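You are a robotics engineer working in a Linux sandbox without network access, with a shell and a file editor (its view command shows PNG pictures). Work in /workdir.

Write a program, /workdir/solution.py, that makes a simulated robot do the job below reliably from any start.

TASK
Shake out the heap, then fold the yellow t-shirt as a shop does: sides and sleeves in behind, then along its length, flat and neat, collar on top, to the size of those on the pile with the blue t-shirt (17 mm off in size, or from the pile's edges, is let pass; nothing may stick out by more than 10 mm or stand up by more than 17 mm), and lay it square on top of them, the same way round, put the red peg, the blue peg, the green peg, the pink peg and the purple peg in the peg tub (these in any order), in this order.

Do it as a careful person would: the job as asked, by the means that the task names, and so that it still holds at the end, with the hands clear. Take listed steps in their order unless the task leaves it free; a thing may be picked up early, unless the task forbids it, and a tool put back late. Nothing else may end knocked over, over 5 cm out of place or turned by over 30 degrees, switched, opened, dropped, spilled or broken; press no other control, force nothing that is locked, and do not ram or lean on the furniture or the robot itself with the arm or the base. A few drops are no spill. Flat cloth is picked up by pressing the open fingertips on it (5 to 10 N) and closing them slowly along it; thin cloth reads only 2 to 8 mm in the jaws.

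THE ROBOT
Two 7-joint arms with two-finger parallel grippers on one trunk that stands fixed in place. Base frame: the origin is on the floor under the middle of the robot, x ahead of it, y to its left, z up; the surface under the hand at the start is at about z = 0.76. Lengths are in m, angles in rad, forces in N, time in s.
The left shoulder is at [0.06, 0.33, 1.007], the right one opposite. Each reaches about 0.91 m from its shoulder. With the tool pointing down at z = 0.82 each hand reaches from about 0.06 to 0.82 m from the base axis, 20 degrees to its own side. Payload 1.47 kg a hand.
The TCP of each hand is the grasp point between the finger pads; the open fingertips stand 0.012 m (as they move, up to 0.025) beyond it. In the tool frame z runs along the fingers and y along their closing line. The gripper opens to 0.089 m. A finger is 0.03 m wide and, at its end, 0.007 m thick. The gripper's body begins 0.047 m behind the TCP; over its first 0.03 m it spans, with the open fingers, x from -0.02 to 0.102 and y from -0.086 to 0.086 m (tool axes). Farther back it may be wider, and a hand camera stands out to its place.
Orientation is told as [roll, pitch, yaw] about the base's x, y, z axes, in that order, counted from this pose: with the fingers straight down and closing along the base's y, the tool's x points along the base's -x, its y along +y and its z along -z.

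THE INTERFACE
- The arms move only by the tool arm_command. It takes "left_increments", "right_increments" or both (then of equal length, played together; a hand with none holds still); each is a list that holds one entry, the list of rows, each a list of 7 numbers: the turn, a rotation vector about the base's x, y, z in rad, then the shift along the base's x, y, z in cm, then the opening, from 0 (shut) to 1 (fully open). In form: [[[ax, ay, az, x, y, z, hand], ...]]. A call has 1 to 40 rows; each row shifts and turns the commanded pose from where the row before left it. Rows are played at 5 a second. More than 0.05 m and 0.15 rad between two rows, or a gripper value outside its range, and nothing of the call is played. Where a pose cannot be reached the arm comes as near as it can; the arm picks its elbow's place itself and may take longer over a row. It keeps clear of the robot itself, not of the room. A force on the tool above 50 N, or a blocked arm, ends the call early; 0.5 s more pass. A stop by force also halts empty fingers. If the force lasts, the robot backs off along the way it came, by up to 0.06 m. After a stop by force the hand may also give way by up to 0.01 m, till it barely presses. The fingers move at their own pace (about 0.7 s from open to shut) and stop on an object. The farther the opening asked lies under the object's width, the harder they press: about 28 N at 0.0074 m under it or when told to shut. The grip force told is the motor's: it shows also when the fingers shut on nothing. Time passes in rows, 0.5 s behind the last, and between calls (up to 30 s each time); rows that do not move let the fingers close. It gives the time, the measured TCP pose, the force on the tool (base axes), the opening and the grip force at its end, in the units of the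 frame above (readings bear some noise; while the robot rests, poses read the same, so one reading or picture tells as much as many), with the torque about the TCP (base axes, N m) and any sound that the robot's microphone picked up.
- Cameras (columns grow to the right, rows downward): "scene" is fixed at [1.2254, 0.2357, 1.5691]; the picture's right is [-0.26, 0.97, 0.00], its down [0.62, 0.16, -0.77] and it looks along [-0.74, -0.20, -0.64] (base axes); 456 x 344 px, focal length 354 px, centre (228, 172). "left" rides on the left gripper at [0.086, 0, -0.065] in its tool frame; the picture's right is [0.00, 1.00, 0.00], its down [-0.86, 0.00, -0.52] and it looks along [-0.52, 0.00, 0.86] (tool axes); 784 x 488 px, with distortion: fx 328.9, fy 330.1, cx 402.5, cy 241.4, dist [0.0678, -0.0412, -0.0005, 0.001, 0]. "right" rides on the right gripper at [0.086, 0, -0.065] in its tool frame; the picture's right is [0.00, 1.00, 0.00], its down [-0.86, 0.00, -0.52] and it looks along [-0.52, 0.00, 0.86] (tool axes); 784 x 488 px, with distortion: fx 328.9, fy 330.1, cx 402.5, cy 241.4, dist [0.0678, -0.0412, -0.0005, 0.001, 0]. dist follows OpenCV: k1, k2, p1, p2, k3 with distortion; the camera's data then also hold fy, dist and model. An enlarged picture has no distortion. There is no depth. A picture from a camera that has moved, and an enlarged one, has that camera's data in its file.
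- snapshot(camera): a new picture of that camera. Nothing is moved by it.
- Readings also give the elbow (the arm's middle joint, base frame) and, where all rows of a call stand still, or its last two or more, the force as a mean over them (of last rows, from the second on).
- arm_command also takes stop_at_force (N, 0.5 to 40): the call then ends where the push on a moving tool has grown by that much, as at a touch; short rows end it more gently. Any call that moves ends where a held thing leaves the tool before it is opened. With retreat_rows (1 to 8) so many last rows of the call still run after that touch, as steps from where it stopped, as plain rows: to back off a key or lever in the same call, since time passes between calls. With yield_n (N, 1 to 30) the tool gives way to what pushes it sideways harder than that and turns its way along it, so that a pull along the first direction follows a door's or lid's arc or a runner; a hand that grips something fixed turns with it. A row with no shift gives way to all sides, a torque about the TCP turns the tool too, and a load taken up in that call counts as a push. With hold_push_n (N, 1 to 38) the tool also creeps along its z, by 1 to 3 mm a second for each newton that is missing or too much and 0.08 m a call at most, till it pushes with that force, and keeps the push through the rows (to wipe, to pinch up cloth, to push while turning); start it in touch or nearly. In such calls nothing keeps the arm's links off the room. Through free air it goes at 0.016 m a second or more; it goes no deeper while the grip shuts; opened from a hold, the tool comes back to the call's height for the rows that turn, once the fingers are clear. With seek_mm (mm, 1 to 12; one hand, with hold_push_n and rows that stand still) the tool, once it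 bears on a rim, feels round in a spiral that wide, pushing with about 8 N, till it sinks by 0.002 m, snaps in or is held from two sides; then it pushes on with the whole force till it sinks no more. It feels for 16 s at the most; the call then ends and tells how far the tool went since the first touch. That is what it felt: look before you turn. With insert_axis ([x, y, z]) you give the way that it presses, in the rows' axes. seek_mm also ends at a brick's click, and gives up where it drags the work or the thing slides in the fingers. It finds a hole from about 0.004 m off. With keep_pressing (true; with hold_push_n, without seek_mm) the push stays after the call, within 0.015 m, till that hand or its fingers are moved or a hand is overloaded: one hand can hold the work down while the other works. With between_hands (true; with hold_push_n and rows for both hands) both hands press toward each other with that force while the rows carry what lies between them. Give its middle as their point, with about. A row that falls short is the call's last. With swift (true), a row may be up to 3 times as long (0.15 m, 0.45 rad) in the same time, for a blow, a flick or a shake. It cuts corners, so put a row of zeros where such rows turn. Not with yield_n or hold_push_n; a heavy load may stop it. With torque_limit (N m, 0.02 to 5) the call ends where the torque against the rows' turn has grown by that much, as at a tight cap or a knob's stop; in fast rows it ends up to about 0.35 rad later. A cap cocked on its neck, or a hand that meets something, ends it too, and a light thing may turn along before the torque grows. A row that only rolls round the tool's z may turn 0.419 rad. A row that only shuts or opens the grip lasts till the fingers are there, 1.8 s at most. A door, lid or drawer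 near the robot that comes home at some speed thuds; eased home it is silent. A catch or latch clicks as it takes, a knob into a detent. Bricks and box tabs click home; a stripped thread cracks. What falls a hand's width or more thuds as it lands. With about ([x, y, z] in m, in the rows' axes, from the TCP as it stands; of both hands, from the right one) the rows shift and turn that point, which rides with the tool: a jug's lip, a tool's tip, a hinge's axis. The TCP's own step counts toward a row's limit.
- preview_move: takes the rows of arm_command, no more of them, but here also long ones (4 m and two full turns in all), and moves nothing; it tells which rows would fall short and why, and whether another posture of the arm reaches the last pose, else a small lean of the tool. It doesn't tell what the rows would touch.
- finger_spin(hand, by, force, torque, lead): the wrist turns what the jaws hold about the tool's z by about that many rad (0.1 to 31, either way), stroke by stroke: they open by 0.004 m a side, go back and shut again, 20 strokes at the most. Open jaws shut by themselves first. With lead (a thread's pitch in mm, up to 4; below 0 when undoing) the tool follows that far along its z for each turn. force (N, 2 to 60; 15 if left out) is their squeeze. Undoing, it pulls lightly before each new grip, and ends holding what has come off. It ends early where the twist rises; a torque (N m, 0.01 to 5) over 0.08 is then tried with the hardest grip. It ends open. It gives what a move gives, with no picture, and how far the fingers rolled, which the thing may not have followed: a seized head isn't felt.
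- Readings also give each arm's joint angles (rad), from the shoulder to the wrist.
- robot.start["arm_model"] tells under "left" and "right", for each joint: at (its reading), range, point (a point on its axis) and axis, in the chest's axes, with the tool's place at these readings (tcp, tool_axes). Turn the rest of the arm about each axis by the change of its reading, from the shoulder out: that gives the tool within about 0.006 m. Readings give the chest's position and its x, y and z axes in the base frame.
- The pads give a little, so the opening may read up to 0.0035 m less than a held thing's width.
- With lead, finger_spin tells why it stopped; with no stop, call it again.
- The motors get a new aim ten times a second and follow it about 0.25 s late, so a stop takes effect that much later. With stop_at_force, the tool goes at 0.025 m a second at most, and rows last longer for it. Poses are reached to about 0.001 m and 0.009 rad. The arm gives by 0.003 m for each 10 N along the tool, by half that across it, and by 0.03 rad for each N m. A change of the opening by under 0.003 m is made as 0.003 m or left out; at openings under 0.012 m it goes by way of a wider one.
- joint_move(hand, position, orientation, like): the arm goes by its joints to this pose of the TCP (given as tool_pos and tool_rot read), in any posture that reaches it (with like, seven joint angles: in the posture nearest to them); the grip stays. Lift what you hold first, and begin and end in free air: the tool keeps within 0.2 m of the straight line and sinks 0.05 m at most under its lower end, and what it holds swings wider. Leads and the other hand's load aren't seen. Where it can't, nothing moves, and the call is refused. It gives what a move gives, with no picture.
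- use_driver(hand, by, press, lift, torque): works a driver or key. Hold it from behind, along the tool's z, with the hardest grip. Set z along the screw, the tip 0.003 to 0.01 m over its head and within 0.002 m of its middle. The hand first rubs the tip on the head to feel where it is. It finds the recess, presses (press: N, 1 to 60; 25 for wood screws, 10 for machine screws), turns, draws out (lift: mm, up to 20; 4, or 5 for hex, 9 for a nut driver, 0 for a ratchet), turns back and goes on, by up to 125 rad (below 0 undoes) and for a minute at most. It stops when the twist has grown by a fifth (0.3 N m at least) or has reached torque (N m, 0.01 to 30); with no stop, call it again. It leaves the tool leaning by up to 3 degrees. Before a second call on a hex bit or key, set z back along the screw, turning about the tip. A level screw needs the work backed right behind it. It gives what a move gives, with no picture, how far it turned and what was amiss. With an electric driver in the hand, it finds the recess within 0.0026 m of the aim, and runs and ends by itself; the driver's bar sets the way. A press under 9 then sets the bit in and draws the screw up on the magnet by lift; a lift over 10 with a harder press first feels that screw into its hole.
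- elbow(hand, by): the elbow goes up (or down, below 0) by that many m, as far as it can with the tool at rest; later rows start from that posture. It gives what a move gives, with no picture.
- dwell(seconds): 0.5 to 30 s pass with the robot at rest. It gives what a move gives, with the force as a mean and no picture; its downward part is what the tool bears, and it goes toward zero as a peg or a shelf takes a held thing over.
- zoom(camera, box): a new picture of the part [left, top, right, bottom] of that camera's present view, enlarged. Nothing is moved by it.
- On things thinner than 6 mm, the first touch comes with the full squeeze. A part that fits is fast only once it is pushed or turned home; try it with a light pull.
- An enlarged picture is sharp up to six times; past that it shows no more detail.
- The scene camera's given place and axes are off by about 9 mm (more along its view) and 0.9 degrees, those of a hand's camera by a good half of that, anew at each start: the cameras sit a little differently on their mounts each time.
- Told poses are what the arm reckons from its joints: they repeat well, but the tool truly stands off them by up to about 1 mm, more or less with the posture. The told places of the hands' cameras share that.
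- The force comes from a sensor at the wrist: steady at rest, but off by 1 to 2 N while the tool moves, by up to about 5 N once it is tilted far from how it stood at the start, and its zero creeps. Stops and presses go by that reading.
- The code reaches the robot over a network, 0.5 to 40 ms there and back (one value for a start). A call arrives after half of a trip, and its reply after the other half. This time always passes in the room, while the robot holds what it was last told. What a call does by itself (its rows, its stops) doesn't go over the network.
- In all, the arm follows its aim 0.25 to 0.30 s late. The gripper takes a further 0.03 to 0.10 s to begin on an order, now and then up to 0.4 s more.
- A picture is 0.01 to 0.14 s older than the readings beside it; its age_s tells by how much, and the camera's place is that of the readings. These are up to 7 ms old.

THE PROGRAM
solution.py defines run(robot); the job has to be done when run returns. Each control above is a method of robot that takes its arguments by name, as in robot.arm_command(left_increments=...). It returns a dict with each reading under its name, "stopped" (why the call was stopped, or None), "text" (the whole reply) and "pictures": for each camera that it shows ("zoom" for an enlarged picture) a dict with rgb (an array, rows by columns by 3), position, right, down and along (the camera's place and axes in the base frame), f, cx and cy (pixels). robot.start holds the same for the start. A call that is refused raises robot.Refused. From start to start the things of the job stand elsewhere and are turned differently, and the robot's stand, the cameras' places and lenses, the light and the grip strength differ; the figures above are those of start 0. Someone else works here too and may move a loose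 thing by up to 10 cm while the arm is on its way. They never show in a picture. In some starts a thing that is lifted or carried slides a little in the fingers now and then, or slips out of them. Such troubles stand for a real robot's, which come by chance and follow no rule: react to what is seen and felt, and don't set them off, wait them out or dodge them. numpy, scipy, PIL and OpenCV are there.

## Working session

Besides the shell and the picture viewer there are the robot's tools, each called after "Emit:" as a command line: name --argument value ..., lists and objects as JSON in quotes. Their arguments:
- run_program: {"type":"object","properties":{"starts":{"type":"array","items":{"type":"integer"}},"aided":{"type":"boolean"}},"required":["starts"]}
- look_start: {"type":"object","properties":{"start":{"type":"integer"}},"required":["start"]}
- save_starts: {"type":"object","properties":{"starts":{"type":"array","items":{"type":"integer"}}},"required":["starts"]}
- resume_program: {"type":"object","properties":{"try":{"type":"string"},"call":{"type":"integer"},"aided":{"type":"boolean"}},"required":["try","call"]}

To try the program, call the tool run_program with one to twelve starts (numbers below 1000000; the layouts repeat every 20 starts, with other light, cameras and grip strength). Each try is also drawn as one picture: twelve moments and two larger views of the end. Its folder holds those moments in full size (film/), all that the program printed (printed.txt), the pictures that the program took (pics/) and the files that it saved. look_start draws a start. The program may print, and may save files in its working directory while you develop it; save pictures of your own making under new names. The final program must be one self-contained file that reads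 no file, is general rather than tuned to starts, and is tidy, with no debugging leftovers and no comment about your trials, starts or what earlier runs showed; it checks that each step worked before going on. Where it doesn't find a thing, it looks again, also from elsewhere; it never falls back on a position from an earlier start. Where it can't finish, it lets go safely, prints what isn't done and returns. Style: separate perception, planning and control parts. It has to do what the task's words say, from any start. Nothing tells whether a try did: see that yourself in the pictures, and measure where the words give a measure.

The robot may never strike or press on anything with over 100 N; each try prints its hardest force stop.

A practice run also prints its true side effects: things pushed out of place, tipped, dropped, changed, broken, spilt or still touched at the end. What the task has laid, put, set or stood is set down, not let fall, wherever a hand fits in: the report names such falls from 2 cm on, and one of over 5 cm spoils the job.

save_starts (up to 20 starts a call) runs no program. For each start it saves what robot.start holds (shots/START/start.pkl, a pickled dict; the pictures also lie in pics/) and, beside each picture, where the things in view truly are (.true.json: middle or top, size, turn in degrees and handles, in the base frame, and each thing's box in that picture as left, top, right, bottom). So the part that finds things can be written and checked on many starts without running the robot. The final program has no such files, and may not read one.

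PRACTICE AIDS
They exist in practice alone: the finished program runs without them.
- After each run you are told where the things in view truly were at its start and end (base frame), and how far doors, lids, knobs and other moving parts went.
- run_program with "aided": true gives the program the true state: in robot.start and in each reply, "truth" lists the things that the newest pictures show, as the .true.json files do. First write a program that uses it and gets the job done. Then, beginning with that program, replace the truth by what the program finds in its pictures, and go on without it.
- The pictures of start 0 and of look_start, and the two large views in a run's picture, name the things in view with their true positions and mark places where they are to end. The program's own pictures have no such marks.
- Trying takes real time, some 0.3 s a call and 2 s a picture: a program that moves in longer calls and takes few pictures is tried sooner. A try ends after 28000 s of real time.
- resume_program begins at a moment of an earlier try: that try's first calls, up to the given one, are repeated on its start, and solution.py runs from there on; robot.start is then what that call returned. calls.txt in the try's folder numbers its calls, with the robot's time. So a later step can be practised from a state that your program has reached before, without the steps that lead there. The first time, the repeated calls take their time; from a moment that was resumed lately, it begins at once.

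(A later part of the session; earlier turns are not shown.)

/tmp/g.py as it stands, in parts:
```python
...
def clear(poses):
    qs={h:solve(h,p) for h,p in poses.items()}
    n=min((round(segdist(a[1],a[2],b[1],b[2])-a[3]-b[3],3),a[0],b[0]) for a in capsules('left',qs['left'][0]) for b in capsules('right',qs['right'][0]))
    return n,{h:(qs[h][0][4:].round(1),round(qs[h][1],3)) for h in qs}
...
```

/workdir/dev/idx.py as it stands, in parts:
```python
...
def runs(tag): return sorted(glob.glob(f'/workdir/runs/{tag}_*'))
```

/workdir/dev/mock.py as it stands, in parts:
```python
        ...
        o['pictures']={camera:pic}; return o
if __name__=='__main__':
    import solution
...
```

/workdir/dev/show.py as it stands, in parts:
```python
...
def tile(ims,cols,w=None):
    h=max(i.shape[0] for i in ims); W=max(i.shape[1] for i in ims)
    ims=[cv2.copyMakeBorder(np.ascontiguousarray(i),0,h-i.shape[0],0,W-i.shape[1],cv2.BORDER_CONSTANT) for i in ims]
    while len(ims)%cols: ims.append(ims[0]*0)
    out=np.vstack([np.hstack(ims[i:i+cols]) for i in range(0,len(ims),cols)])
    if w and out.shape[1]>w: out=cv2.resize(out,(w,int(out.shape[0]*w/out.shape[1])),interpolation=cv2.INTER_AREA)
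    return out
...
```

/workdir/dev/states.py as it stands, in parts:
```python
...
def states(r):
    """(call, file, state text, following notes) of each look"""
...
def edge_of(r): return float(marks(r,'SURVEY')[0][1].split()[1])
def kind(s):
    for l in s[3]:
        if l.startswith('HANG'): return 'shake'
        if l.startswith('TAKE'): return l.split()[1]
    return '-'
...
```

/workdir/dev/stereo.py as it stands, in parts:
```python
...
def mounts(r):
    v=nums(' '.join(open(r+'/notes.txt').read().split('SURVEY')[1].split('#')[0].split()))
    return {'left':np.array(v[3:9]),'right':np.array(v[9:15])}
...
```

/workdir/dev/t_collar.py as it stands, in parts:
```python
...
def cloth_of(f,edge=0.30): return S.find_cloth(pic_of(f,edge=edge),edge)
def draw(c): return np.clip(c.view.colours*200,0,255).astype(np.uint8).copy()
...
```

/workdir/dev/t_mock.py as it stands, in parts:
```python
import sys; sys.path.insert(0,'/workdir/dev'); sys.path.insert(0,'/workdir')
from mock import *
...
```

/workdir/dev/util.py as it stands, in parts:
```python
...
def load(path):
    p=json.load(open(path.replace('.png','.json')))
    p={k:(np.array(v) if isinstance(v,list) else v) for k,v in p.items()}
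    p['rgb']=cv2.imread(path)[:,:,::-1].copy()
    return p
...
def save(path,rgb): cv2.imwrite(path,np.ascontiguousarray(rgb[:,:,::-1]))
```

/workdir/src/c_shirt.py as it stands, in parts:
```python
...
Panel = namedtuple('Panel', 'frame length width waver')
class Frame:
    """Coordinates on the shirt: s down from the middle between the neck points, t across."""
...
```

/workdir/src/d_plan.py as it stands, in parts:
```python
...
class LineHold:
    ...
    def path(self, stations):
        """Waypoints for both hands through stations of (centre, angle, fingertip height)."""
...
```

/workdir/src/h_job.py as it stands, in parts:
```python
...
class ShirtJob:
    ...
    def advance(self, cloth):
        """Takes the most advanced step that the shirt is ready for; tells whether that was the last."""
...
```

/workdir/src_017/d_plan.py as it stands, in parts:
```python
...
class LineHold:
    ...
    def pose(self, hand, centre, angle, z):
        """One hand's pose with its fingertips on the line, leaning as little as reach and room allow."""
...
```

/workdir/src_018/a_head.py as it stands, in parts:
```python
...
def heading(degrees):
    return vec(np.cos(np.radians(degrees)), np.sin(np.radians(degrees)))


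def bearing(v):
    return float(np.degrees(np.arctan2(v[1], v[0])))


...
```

```bash
cd /workdir; cat > dev/t_policy.py <<'E'
import sys; sys.path.insert(0,'/workdir')
from dev.states import *
from multiprocessing import Pool
class A:
    def pinch(s,p,**k): s.j.pts={'left':p['left'].pose[:2]}
class Job(S.ShirtJob):
    def __init__(s):
        s.size=S.Panel(None,0.227,0.188,0); s.steps=['x']; s.folds=0; s.pts=[]; s.expected=None; s.free_side=None; s.arms=A(); s.arms.j=s
    def stack(s,e): s.pts=e
    def fold_second_side(s,e,o): s.pts=e
    def fold_first_side(s,e,o): s.pts=e
    def spread_from_side(s,e): s.pts=e
    def spread_from_corners(s,e): s.pts=e
    def stand_by(s): pass
    def shake_out(s): pass
log=[]; S.note=lambda *a: log.append(a)
def hands(r,a,b):
    L=[l for l in open(r+'/notes.txt') if '. arm' in l and a<int(l.split()[0][1:])<b]
    return [np.array([[int(x) for x in m.split()] for m in re.findall(r'[lr] \[([^\]]*)\] g',l)])/1000 for l in L],[[float(g) for g in re.findall(r'g(\d+\.\d)',l)] for l in L]
def prior(j,r,a,b):
    if kind(a) not in ('side','first','second') or any('TROUBLE' in l for l in a[3]): return
    P,G=hands(r,a[0],b[0]); i=max(i for i,g in enumerate(G) if max(g)<12); p=P[i][:,:2]; ang=S.bearing(p[0]-p[1]); n=S.heading(ang-90)
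    way=n*np.sign((p[0]-P[i-1][0,:2])@n)
    j.expected=S.Frame(p[0]+0.048*S.heading(ang)-0.075*way,-S.heading(ang)); j.free_side=None if kind(a)=='second' else -int(np.sign(j.expected.across@way))
def judge(r,a,s,k):
    c=cloth_of(s[1],edge_of(r)); j=Job(); j.folds=int(s[2].split()[1]); log.clear(); prior(j,r,a,s); e=j.expected
    try: j.advance(c)
    except S.Trouble as t: j.steps.append('ERR')
    im=draw(c)
    if e: cv2.drawMarker(im,px(c,e.origin),(0,255,0),0,20,3)
    for h,p in dict(j.pts).items(): cv2.circle(im,px(c,p),10,(255,0,0) if h=='left' else (0,0,255),4)
    return j.steps[-1],c.area,fin(c,im,f"{r[-3:]}#{s[0]} {kind(a)[:2]}>{j.steps[-1]}",k,(-0.12,0.5)),kind(a),list(log),(r[-3:],s[0])
def do(r):
    out=[]; ss=states(r)
    for a,s in zip(ss,ss[1:]):
        try: out.append(judge(r,a,s,0.32))
        except S.Trouble: continue
    return out
if __name__=='__main__':
    with Pool(2) as p: out=sum(p.map(do,runs(sys.argv[1])),[])
    import collections; print(sorted(collections.Counter((o[3],o[0]) for o in out).items()))
    pickle.dump(out,open('/tmp/pol.pkl','wb'))
E
python3 dev/t_policy.py 018; rm -f /tmp/a.png; python3 - <<'E'
import sys; sys.path.insert(0,'/workdir')
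from dev.states import *
o=pickle.load(open('/tmp/pol.pkl','rb'))
sel=[x for x in o if x[1]>0.06 and x[3]!='first' and x[0] not in ('first fold',)]
sel.sort(key=lambda x:(x[3],x[0])); print(len(sel))
save('/tmp/a.png',tile([x[2] for x in sel],10,2000))
for x in o:
    if x[3]=='first':
        print(x[5],x[0],[(l[1],round(l[4],3),l[6].round(3).tolist(),round(l[10],4)) for l in x[4] if l[0]=='   half'])
E
```

```text
[(('corner', 'corner'), 5), (('corner', 'first fold'), 1), (('corner', 'hem'), 2), (('corner', 'shake'), 1), (('corner', 'side'), 18), (('first', 'first fold'), 5), (('first', 'second fold'), 22), (('first', 'side'), 5), (('hem', 'corner'), 1), (('hem', 'hem'), 2), (('hem', 'shake'), 1), (('hem', 'side'), 4), (('second', 'stack'), 4), (('shake', 'corner'), 2), (('shake', 'hem'), 4), (('shake', 'shake'), 11), (('shake', 'side'), 8), (('side', 'first fold'), 26), (('side', 'shake'), 2), (('side', 'side'), 11)]
67
('136', 149) side [(False, 0.418, [0.073, 0.075], 0.0051)]
('136', 169) second fold [(np.True_, 0.432, [0.085, 0.087], 0.0024)]
('137', 64) side [(False, 0.453, [0.092, 0.083], 0.0042)]
('137', 84) second fold [(np.True_, 0.447, [0.092, 0.097], 0.0078)]
('137', 109) second fold [(np.True_, 0.438, [0.087, 0.065], 0.0026)]
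('137', 117) first fold [(np.True_, 0.434, [0.101, 0.066], 0.0028)]
('138', 92) second fold [(np.True_, 0.418, [0.09, 0.071], 0.0048)]
('138', 100) second fold [(np.True_, 0.421, [0.094, 0.076], 0.0035)]
('138', 108) second fold [(np.True_, 0.434, [0.086, 0.076], 0.0022)]
('138', 116) second fold [(np.True_, 0.43, [0.098, 0.083], 0.0025)]
('138', 143) side [(False, 0.426, [0.081, 0.055], 0.0025)]
('140', 82) first fold [(np.True_, 0.428, [0.102, 0.083], 0.0034)]
('140', 109) second fold [(np.True_, 0.428, [0.097, 0.076], 0.0022)]
('140', 117) second fold [(np.True_, 0.43, [0.09, 0.085], 0.0027)]
('140', 142) second fold [(np.True_, 0.428, [0.084, 0.079], 0.0037)]
('141', 126) second fold [(np.True_, 0.428, [0.088, 0.076], 0.0052)]
('141', 145) second fold [(np.True_, 0.435, [0.093, 0.085], 0.0015)]
('142', 162) first fold [(np.True_, 0.436, [0.103, 0.097], 0.006)]
('143', 81) second fold [(np.True_, 0.418, [0.09, 0.075], 0.0083)]
('143', 89) second fold [(np.True_, 0.431, [0.086, 0.086], 0.0046)]
('143', 97) second fold [(np.True_, 0.432, [0.092, 0.083], 0.0026)]
('143', 117) second fold [(np.True_, 0.427, [0.092, 0.07], 0.0018)]
('143', 125) side [(False, 0.423, [0.085, 0.046], 0.004)]
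('143', 143) first fold [(np.True_, 0.433, [0.093, 0.046], 0.0037)]
('143', 161) first fold [(np.True_, 0.441, [0.091, 0.062], 0.0026)]
('144', 64) second fold [(np.True_, 0.422, [0.076, 0.068], 0.0035)]
('144', 72) second fold [(np.True_, 0.433, [0.09, 0.083], 0.0021)]
('144', 99) second fold [(np.True_, 0.435, [0.095, 0.095], 0.0039)]
('146', 61) second fold [(np.True_, 0.435, [0.078, 0.089], 0.0032)]
('146', 69) second fold [(np.True_, 0.436, [0.1, 0.09], 0.0027)]
('146', 96) side [(False, 0.426, [0.085, 0.067], 0.0073)]
('146', 117) second fold [(np.True_, 0.443, [0.089, 0.079], 0.0045)]
```

View /tmp/a.png

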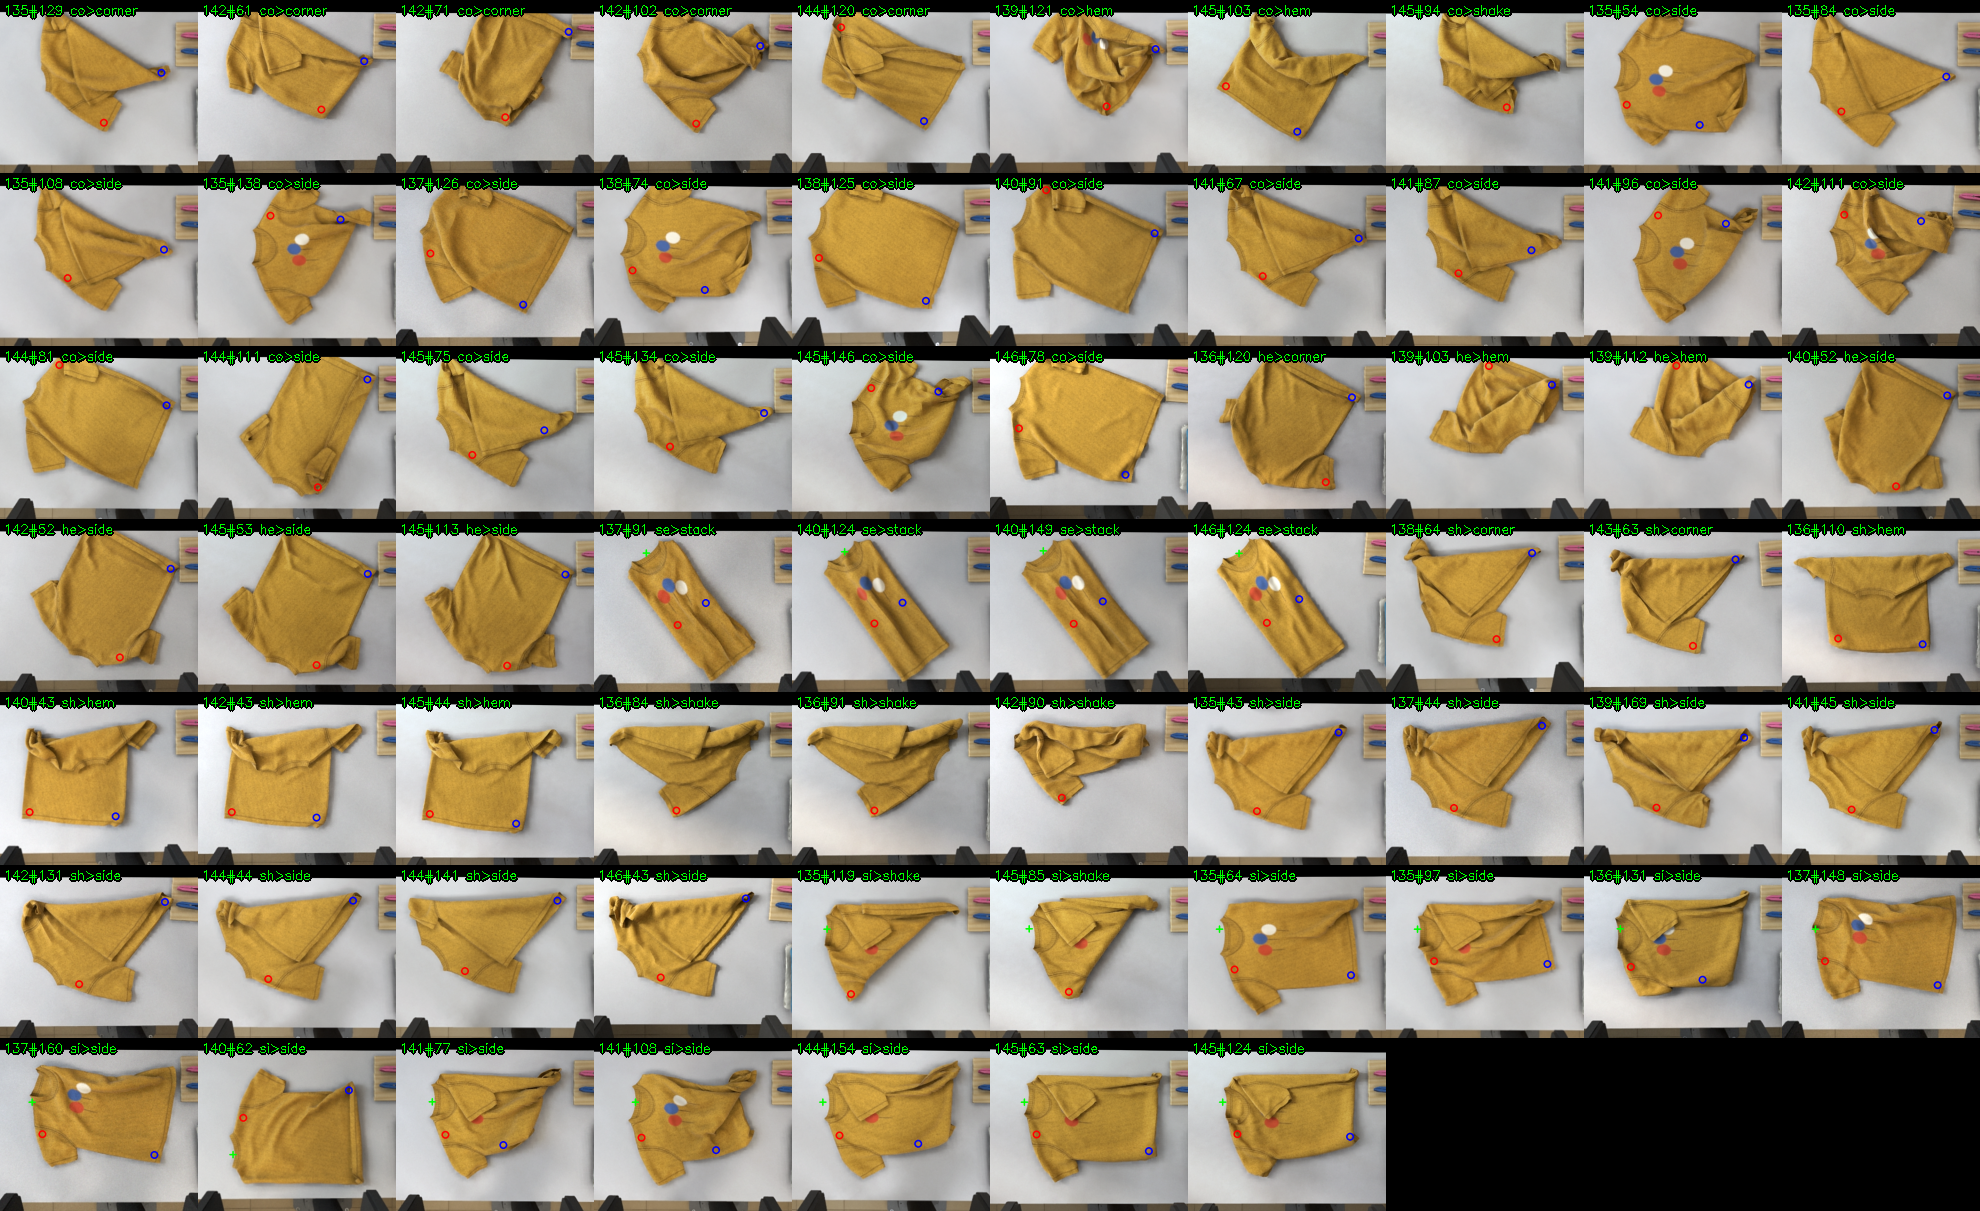

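```bash
cd /workdir && ls && wc -l src/*.py dev/main.py dev/harness.py && cat dev/main.py dev/harness.py
```

```text
__pycache__
dev
pics
runs
shots
solution.py
solution_018.py
src
src_017
src_018
start0
   66 src/a_head.py
  193 src/b_see.py
  192 src/c_shirt.py
   74 src/c_things.py
  206 src/d_plan.py
  166 src/e_plan.py
  163 src/f_move.py
   75 src/g_look.py
  333 src/h_job.py
   90 src/i_pegs.py
   16 src/z_run.py
   34 dev/main.py
   24 dev/harness.py
 1632 total

import random, zlib
VAR = {'inset': 0.03, 'pitch': 0, 'time': 560, 'again': 370, 'shoulder': 0.014, 'hem': 0.024, 'back': 0.13, 'over': 0.0}
_rng = random.Random(0)
def _draw():
    r = _rng
    VAR.update(inset=r.choice((0.027, 0.036)), pitch=r.choice((0, 25)), shoulder=r.choice((0.010, 0.018)), hem=r.choice((0.018, 0.034)),
               back=r.choice((0.13, 0.15)), over=r.choice((0.0, 0.012)))
    note('VAR', VAR)
def peek(job, what):
    note('PEEK', what, job.arms.gap('left'), job.arms.gap('right'))
    job.arms.robot.zoom(camera='scene', box=[70, 60, 270, 250])
    job.arms.shot('left'); job.arms.shot('right')
def after_stack(job, pile, top):
    arms = job.arms
    if _rng.random() < 0.3:
        for s, t in ((0.07, 0.06), (0.07, -0.06), (0.12, 0.0), (0.2, -0.05), (0.2, 0.05)):
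            p = make_pose(vec(*pile.frame.at(s, t), top + 0.07), -180, 0.03)
            arms.move(right=[hover('right', p, 0.01), p])
            arms.play(interpolate(arms.pose, {'right': [altered(p, (0, 0, -0.05))]}, 0.006, 0.1), stop_at_force=5)
            note('PAT', s, t, arms.fingertips('right'))
            arms.move(right=p)
        middle = pile.frame.at(pile.length / 2, 0)
        for dy in (-0.05, 0.05, 0.0):
            job.look.view_from('right', middle + (-0.02, dy), 0.36)
        note('PATTED')
    _draw()

_run = run
def run(robot):
    _rng.seed(zlib.crc32(robot.start['pictures']['scene']['rgb'].tobytes()))
    _draw()
    PegJob.run = lambda self: []
    _run(Spy(robot))

import time as _time
_state = {'n': 0, 't': 0.0, 't0': _time.time()}
def note(*a):
    a = [np.round(x, 4) if isinstance(x, (np.ndarray, float, np.floating)) else x for x in a]
    with open('notes.txt', 'a') as f: print(f"#{_state['n']} [{_state['t']:.0f}s r{_time.time()-_state['t0']:.0f}]", *a, file=f)
class Spy:
    def __init__(s, r): s._r = r; s.start = r.start; s.Refused = r.Refused; s.truth = {}
    def __getattr__(s, name):
        def call(**k):
            o = getattr(s._r, name)(**k); _state['n'] += 1; _state['t'] = o.get('time', _state['t'])
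            for t in o.get('truth', []) if name == 'snapshot' else []:
                s.truth[t['name']] = t
                if t['name'].startswith('yellow'): note('   T', k.get('camera'), {a: b for a, b in t.items() if a not in ('name', 'box')})
            if name == 'snapshot' and o.get('truth'):
                import json
                with open('truth.jsonl', 'a') as f: print(json.dumps({'n': _state['n'], 'cam': k['camera'], 'pos': [float(x) for x in o['pictures'][k['camera']]['position']], 'truth': o['truth']}), file=f)
            if name in ('arm_command', 'elbow', 'joint_move'):
                note('   .', name[:3], *[f"{h[0]} {np.round(np.array(o[h+'_tool_pos'])*1000).astype(int)} g{o[h+'_finger_gap']*1000:.1f} F{o[h+'_ft_force']} q{np.round(o[h+'_joint angles'],1)}" for h in HANDS])
            if o.get('stopped'): note('   STOP', o['stopped'])
            for l in o['text'].split('\n'):
                if 'reach' in l or 'sound' in l or 'heard' in l: note('   !', l)
            return o
        return call
```

```bash
cd /workdir && cat src/h_job.py src/z_run.py
```

```text
# ---------------------------------------------------------------- the job: the t-shirt


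class ShirtJob:
    """Brings the shirt step by step from a heap to the pile, choosing each step from a new look at it."""

    def __init__(self, arms, look):
        self.arms, self.look = arms, look
        self.size = look.pile()
        self.folds = 0
        self.expected = None
        self.free_side = None
        self.steps = []

    def run(self):
        """Tells whether the shirt has come to lie folded on the pile."""
        while len(self.steps) < 45 and self.arms.reading['time'] < VAR['time']:
            try:
                if self.advance(self.look.cloth(TABLE_Z + 0.004 + 0.003 * self.folds, None if self.steps else 0.4)):
                    return True
            except Trouble as trouble:
                note('TROUBLE', trouble)
                self.steps.append('trouble')
                self.let_go()
        return False

    def begins(self, step, plan, most):
        """Tells whether there is a plan for a step that has not been taken too often in a row, and counts it."""
        if plan is None or self.steps[-most:] == [step] * most:
            return False
        self.steps.append(step)
        return True

    def advance(self, cloth):
        """Takes the most advanced step that the shirt is ready for; tells whether that was the last."""
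        folds, expected, free_side = self.folds, self.expected, self.free_side
        self.folds, self.expected, self.free_side = 0, None, None
        collar, hem = find_collar(cloth, expected), find_hem(cloth)
        frame, sides = None, []
        if is_sound(cloth, collar) or expected and collar.neck_error < 0.0045:
            frame = collar.frame
            sides = [side for side in (find_side(cloth, collar, sign) for sign in (1, -1)) if side]
        face_up = bool(frame) and lies_face_up(cloth, frame)
        note('STATE', folds, 'area', cloth.area, 'neck', collar.neck_error, collar.half_width, 'up', face_up, [(s.sign, bool(s.clean), round(s.error, 4)) for s in sides], 'hem', bool(hem), 'frame', bool(frame), 'exp', expected and (expected.origin.round(3).tolist(), round(bearing(expected.down)), free_side, round(norm(expected.origin - collar.frame.origin), 3)))
        frame = frame or expected or (hem if hem and hem.of(cloth.outline)[0].min() < 0.07 else None)
        signs = [free_side] if free_side else sorted((1, -1), key=lambda sign: (
            sign not in [side.sign for side in sides], sign if face_up else -sign))
        widths = strip_widths(self.size)
        if face_up and folds == 2 and self.begins('stack', ends := plan_length_fold(cloth, collar, self.size), 2):
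            return self.stack(ends)
        if face_up and folds and self.begins('second fold', fold := plan_second_fold(cloth, collar, sides, widths), 2):
            self.fold_second_side(*fold)
        elif face_up and self.begins('first fold', fold := plan_first_fold(collar, sides, widths), 6):
            self.fold_first_side(*fold)
        elif frame and self.begins('side', ends := plan_side_hold(cloth, frame, signs), 4):
            self.spread_from_side(ends)
        elif hem and self.begins('hem', ends := plan_hem_hold(cloth, hem), 2):
            self.spread_from_corners(ends)
        elif cloth.area > 0.07 and not frame and self.begins('corner', ends := plan_corner_hold(cloth), 2):
            self.spread_from_corners(ends)
        else:
            spot = plan_pick_up(cloth, frame, cloth.area > 0.04, self.steps.count('shake'))
            self.steps.append('shake')
            self.stand_by()
            self.arms.pinch({'left': plan_pinch('left', spot, free_yaw('left', spot), 0.05)}, clearance=0.12)
            self.shake_out()
        return False

    # -- shaking out

    def stand_by(self):
        """Levels the right wrist, ready to look at the shirt from the side."""
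        self.arms.level_wrist('right', self.side_view(SHOULDER['right'][:2] + 0.7 * heading(10), 0, TABLE_Z + 0.355))

    def shake_out(self):
        """Shakes out the shirt that the left hand has pinched, and lays it on the table."""
        note('HANG', self.arms.fingertips('left'))
        self.hang()
        self.take_low_end()
        self.shake_and_spread()

    def hang(self):
        """Lets the shirt hang from the left hand."""
        arms = self.arms
        place = vec(self.look.edge + 0.14, 0.25)
        yaw = free_yaw('left', place)
        arms.move(left=[hover('left', arms.pose['left'], 0.1),
                        reaching('left', vec(*place, TABLE_Z + 0.36), yaw, 0, tilts=range(20, 86))])
        arms.move(step=0.03, settle=3, left=reaching('left', vec(*place, TABLE_Z + 0.68), yaw, 0, tilts=[62]),
                  right=self.side_view(place, 0, TABLE_Z + 0.32))
        arms.check_hold(['left'])

    @staticmethod
    def side_view(place, swing, height):
        """The right hand's pose for seeing the end of a cloth that hangs over a place, down to a height."""
        way = azimuth('right', place) + swing
        return camera_pose(vec(*(place - 0.26 * heading(way)), height + 0.135), way - 180, 80)

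    def sight_low_end(self, holder, swing, height):
        """The camera's place and its ray to the low end; where that is not in view it looks again higher up."""
        arms = self.arms
        for rise in (0.0, 0.1):
            pose = self.side_view(holder[:2], swing, height + rise)
            if abs(arms.reading['right_joint angles'][2]) > 1.2:
                arms.level_wrist('right', pose)
            if norm(pose[:3] - arms.pose['right'][:3]) > 0.02:
                arms.move(settle=2, right=pose)
            picture = arms.picture('right')
            ray = find_low_end(picture, holder)
            if ray is not None:
                return picture.origin, ray
        raise Trouble('the hanging t-shirt is not in view')

    def take_low_end(self):
        """Grips the lowest end of the hanging shirt with the right hand."""
        arms = self.arms
        holder = arms.fingertips('left')
        way = azimuth('right', holder)
        origin, ray = self.sight_low_end(holder, 0, TABLE_Z + 0.32)
        height = max(origin[2] + ray[2] * norm(holder[:2] - origin[:2]) / norm(ray[:2]), TABLE_Z + 0.14)
        for swing in (28, 15, 28):
            sights = self.sight_low_end(holder, swing, height) + self.sight_low_end(holder, 0, height)
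            middle, miss = closest_approach(*sights)
            origin, ray = sights[2:]
            end = origin + ray * ((middle - origin) @ ray)
            note('low end', end, 'from holder', end - holder, 'miss', miss, 'gap', arms.gap('left'))
            if norm(end[:2] - holder[:2]) > 0.15 or end[2] < TABLE_Z + 0.1:
                continue
            ahead = vec(*heading(way), 0)
            grip = make_pose(end + (0, 0, 0.022) + min(abs(miss), 0.015) * ahead, way - 180, FULL_GAP, 88, way)
            arms.move(step=0.035, right=[altered(grip, -0.09 * ahead), grip])
            arms.move(right=altered(arms.pose['right'], gap=0.0))
            if arms.holds('right'):
                return
            arms.move(right=altered(grip, -0.09 * ahead))
            arms.check_hold(['left'])
        raise Trouble('the right hand missed the low end')

    def shake_and_spread(self):
        """Stretches the shirt between the hands, shakes it and trails it down on to the table."""
        arms, edge = self.arms, self.look.edge
        length = norm(arms.fingertips('left') - arms.pose['right'][:3]) - 0.005
        note('length', length, arms.gap('left'), arms.gap('right'))
        low = self.look.limit + max(0.03, 0.24 - length / 2)

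        def pair(x, z):
            return {'left': reaching('left', vec(edge + x, low + length, TABLE_Z + z), 170, 0),
                    'right': reaching('right', vec(edge + x, low, TABLE_Z + z), -120, 0)}

        way = azimuth('right', arms.pose['right'])
        upright = make_pose(arms.pose['right'][:3] + vec(*(-0.08 * heading(way)), 0.04), way - 180, 0, 15, way)
        beside = upright[:3] + 0.9 * length * unit(vec(0.1, 0.8, 0.6))
        arms.move(left=[reaching('left', beside, 170, 0, tilts=range(35, 86)), pair(0.09, 0.46)['left']],
                  right=[upright, pair(0.09, 0.46)['right']])
        arms.shake()
        path = [pair(0.05, 0.36), pair(0.07, 0.28), pair(0.31, 0.05), pair(0.36, 0.04)]
        arms.move(**{hand: [poses[hand] for poses in path] for hand in HANDS})
        arms.move(**{hand: altered(arms.pose[hand], gap=0.05) for hand in HANDS})

    def let_go(self):
        """Lowers whatever cloth is in the hands on to the free part of the table and opens them."""
        arms, edge, middle = self.arms, self.look.edge, self.look.limit + 0.22
        high = [hand for hand in HANDS if arms.holds(hand) and arms.pose[hand][2] > TABLE_Z + 0.07]
        try:
            for hand in HANDS:
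                if high and hand not in high:
                    arms.move(**{hand: altered(arms.pose[hand], gap=0.05)})
                    arms.move(**{hand: self.look.way_up(hand, vec(edge + 0.12, 0.2 + 0.42 * SIDE[hand]), 0.5)})
            waypoints = {}
            for hand in high:
                y = middle + (0.13 * SIDE[hand] if len(high) == 2 else 0)
                yaw = free_yaw(hand, vec(edge + 0.25, y))
                height = max(arms.pose[hand][2], TABLE_Z + 0.3)
                waypoints[hand] = [hover(hand, arms.pose[hand], height - arms.pose[hand][2]),
                                   reaching(hand, vec(edge + 0.14, y, height - 0.05), yaw, 0),
                                   reaching(hand, vec(edge + 0.33, y, TABLE_Z + 0.06), yaw, 0)]
            if waypoints:
                arms.move(**waypoints)
        except Trouble as trouble:
            note('TROUBLE in let_go', trouble)
        arms.play({hand: [altered(arms.pose[hand], gap=max(0.05, arms.pose[hand][7]))] for hand in HANDS})

    # -- holding a line of the shirt

    def take(self, hold, gap=0.04, anchor=(0, 0)):
        self.arms.pinch(hold.pinches(gap, anchor))
        hold.set_ends({hand: self.arms.fingertips(hand)[:2] for hand in HANDS})
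        note('TAKE', self.steps[-1], hold.ends['left'], hold.ends['right'], 'span', hold.span, 'gaps', self.arms.gap('left'), self.arms.gap('right'))

    def lift(self, hold, centre, angle, height):
        self.arms.move(**hold.path([(hold.centre, hold.angle, TABLE_Z + 0.05),
                                    ((hold.centre + centre) / 2, (hold.angle + angle) / 2, TABLE_Z + 0.65 * height),
                                    (centre, angle, TABLE_Z + height)]))
        self.arms.check_hold()

    def tauten(self, hold, z, most):
        """Draws the hands apart by small steps, till the line between them takes a slight pull."""
        self.arms.move(settle=2, **hold.poses(hold.centre, hold.angle, z))
        slack, span = self.arms.tension(), hold.span
        pulls = []
        while hold.span < span + most and self.arms.tension() < slack + 0.8:
            hold.span += 0.004
            self.arms.move(settle=2, **hold.poses(hold.centre, hold.angle, z))
            pulls.append(self.arms.tension() - slack)
        note('   tauten', slack, np.array(pulls))

    def trail(self, hold, lay, hang):
        """Lays the hanging shirt down by drawing it over the table, and lets go of it."""
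        def stations(*steps):
            return hold.path([(lay.end - lay.way * back, lay.angle, TABLE_Z + height) for back, height in steps])

        self.arms.move(step=0.035, settle=3, **stations((hang + 0.03, hang + 0.035)))
        self.arms.check_hold()
        self.arms.move(step=0.035, **stations((hang + 0.03, hang), (hang - 0.02, hang - 0.085), (0.1, 0.065),
                                              (0.04, 0.018), (0.0, 0.008)))
        self.arms.release(lay.way)

    def expect(self, hold, lay):
        """Notes how a shirt should lie that has been trailed by one side, its shoulder in the left hand."""
        shoulder = hold.tip('left', lay.end, lay.angle)
        self.expected = Frame(shoulder + 0.048 * heading(lay.angle) - 0.075 * lay.way, -heading(lay.angle))
        self.free_side = -int(np.sign(self.expected.across @ lay.way))

    def spread_from_corners(self, ends):
        """Shakes the shirt by two corners and lays it out slantwise, trailing toward the left arm."""
        edge, limit = self.look.edge, self.look.limit
        along, way = heading(62) * norm(ends['left'] - ends['right']) / 2, heading(-28)
        lay = Lay(vec(edge + 0.475 - along[0], limit + 0.02 + along[1]), 62, way)
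        hold = LineHold(ends, lay.end - 0.2 * way, lay.angle)
        self.take(hold)
        self.lift(hold, lay.end - 0.33 * way, lay.angle, 0.52)
        self.arms.shake()
        self.trail(hold, lay, 0.4)

    def spread_from_side(self, ends):
        """Shakes the shirt by one side and lays it out face up, so that the other side lies smooth."""
        edge, middle = self.look.edge, self.look.limit + 0.22
        hold = LineHold(ends, vec(edge + 0.22, middle), 90)
        self.take(hold)
        hold.span += np.clip(0.37 - hold.span, 0.004, 0.016)
        top = vec(edge + 0.16, middle, TABLE_Z + 0.45)
        self.lift(hold, top[:2], 90, top[2] - TABLE_Z)
        self.arms.shake()
        forward = -1 if hangs_facing(self.arms.picture('scene'), top, vec(0, 1)) else 1
        note('forward', forward)
        lay = plan_lay(edge, self.look.limit, forward, 0.375, 90)
        lay = lay._replace(end=lay.end + (0, max(0.0, 0.36 - hold.span) / 2))
        self.trail(hold, lay, 0.35)
        self.expect(hold, lay)

    # -- folding

    def fold_first_side(self, ends, outward):
        """Lifts the shirt by the fold line and lays it down over the side that hangs from that line."""
        forward = np.sign(normal(ends['right'] - ends['left']) @ outward)
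        lay = plan_lay(self.look.edge, self.look.limit - 0.005, forward, 0.3, FOLD_ANGLE)
        hold = LineHold(ends, lay.end, lay.angle)
        self.take(hold, anchor=-outward)
        hold.span += 0.006
        self.lift(hold, lay.end - 0.33 * lay.way, lay.angle, 0.38)
        self.trail(hold, lay, 0.33)
        self.expect(hold, lay)
        self.folds = 1

    def fold_second_side(self, ends, outward):
        """Lifts the fold line just far enough for the side to swing in under it."""
        hold = LineHold(ends, (ends['left'] + ends['right']) / 2, 90)
        self.take(hold, anchor=-outward)
        hold.span += 0.006
        lay = Lay(hold.centre, hold.angle, outward)

        def stations(*steps):
            return hold.path([(lay.end - outward * back, lay.angle, TABLE_Z + height) for back, height in steps])

        self.arms.move(step=0.03, settle=2, **stations((0.015, 0.04), (0.09, 0.12), (VAR['back'], 0.148)))
        self.arms.check_hold()
        self.arms.move(step=0.025, **stations((0.07, 0.06), (0.03, 0.02), (-VAR['over'], 0.008)))
        self.arms.release(outward)
        self.expect(hold, lay)
        self.folds, self.free_side = 2, None

    def stack(self, ends):
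        """Lifts the strip by its middle and lays it on the pile, the hem's half under the collar's."""
        arms = self.arms
        pile = self.look.pile()
        top = self.look.pile_level + 0.011
        ahead = -pile.frame.down
        end, angle = pile.frame.at(pile.length - 0.013, 0), bearing(ahead) + 90
        note('PILE', pile.frame.at(pile.length / 2, 0), bearing(ahead), pile.length, pile.width, top, VAR)

        def stations(*steps):
            return [(end + ahead * back, angle, top + height) for back, height in steps]

        hold = CloseHold(ends)
        self.take(hold, gap=0.05)
        self.tauten(hold, TABLE_Z + 0.05, 0.018)
        arms.move(step=0.03, settle=3, **hold.path([(hold.centre, 0.75 * hold.angle + 0.25 * angle, TABLE_Z + 0.3),
                                                    *stations((0.24, 0.265))]))
        arms.check_hold()
        peek(self, 'hang')
        hold.least_pitch = VAR['pitch']
        arms.move(step=0.025, **hold.path(stations((0.24, 0.235), (0.215, 0.185), (0.06, 0.06), (0.02, 0.026), (0.0, 0.016))))
        peek(self, 'laid')
        arms.release(-ahead)
        self.look.stand_clear()
        middle = pile.frame.at(pile.length / 2, 0)
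        for dy in (-0.05, 0.05):
            self.look.view_from('right', middle + (-0.02, dy), 0.36)
        picture = self.look.view_from('right', middle - (0.02, 0), 0.36)
        cloth = find_cloth(picture, self.look.edge, top + 0.015)
        misfit = misfit_on_pile(cloth, pile)
        note('MISFIT', misfit)
        after_stack(self, pile, top)
        if VAR['again'] > arms.reading['time']:
            self.take_off_pile(cloth, pile, top)
            return False
        return True

    def take_off_pile(self, cloth, pile, top):
        """Lifts a shirt that does not lie as it should off the pile by its shoulder, and shakes it out anew."""
        arms = self.arms
        spots = pile.frame.at(np.arange(0.045, pile.length - 0.03, 0.002), -0.06)
        spot = spots[np.argmax(cloth.depth_at(spots) >= min(0.018, cloth.depth_at(spots).max()))]
        arms.move(right=self.look.way_up('right', vec(self.look.edge + 0.1, -0.55), 0.5))
        arms.pinch({'left': plan_pinch('left', spot, nearest_angle(90, free_yaw('left', spot), 180), 0.04, top + 0.01)})
        place = vec(self.look.edge + 0.2, 0.2)
        arms.move(left=[hover('left', arms.pose['left'], 0.15),
                        reaching('left', vec(*place, TABLE_Z + 0.3), free_yaw('left', place), 0)])
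        self.stand_by()
        self.steps.append('shake')
        self.shake_out()


def run(robot):
    arms = Arms(robot)
    look = Lookout(arms)
    undone = ['folding the t-shirt on to the pile', 'putting the pegs in the tub']
    try:
        look.survey()
        note('SURVEY', look.edge, look.limit, look.pile_level, arms.mount['left'], arms.mount['right'])
        if ShirtJob(arms, look).run():
            undone = [f'putting the {name} peg in the tub' for name in PegJob(arms, look).run()]
        look.stand_clear()
    except Trouble as trouble:
        print(f'Stopped: {trouble}')
    for step in undone:
        print(f'Not done: {step}')
```

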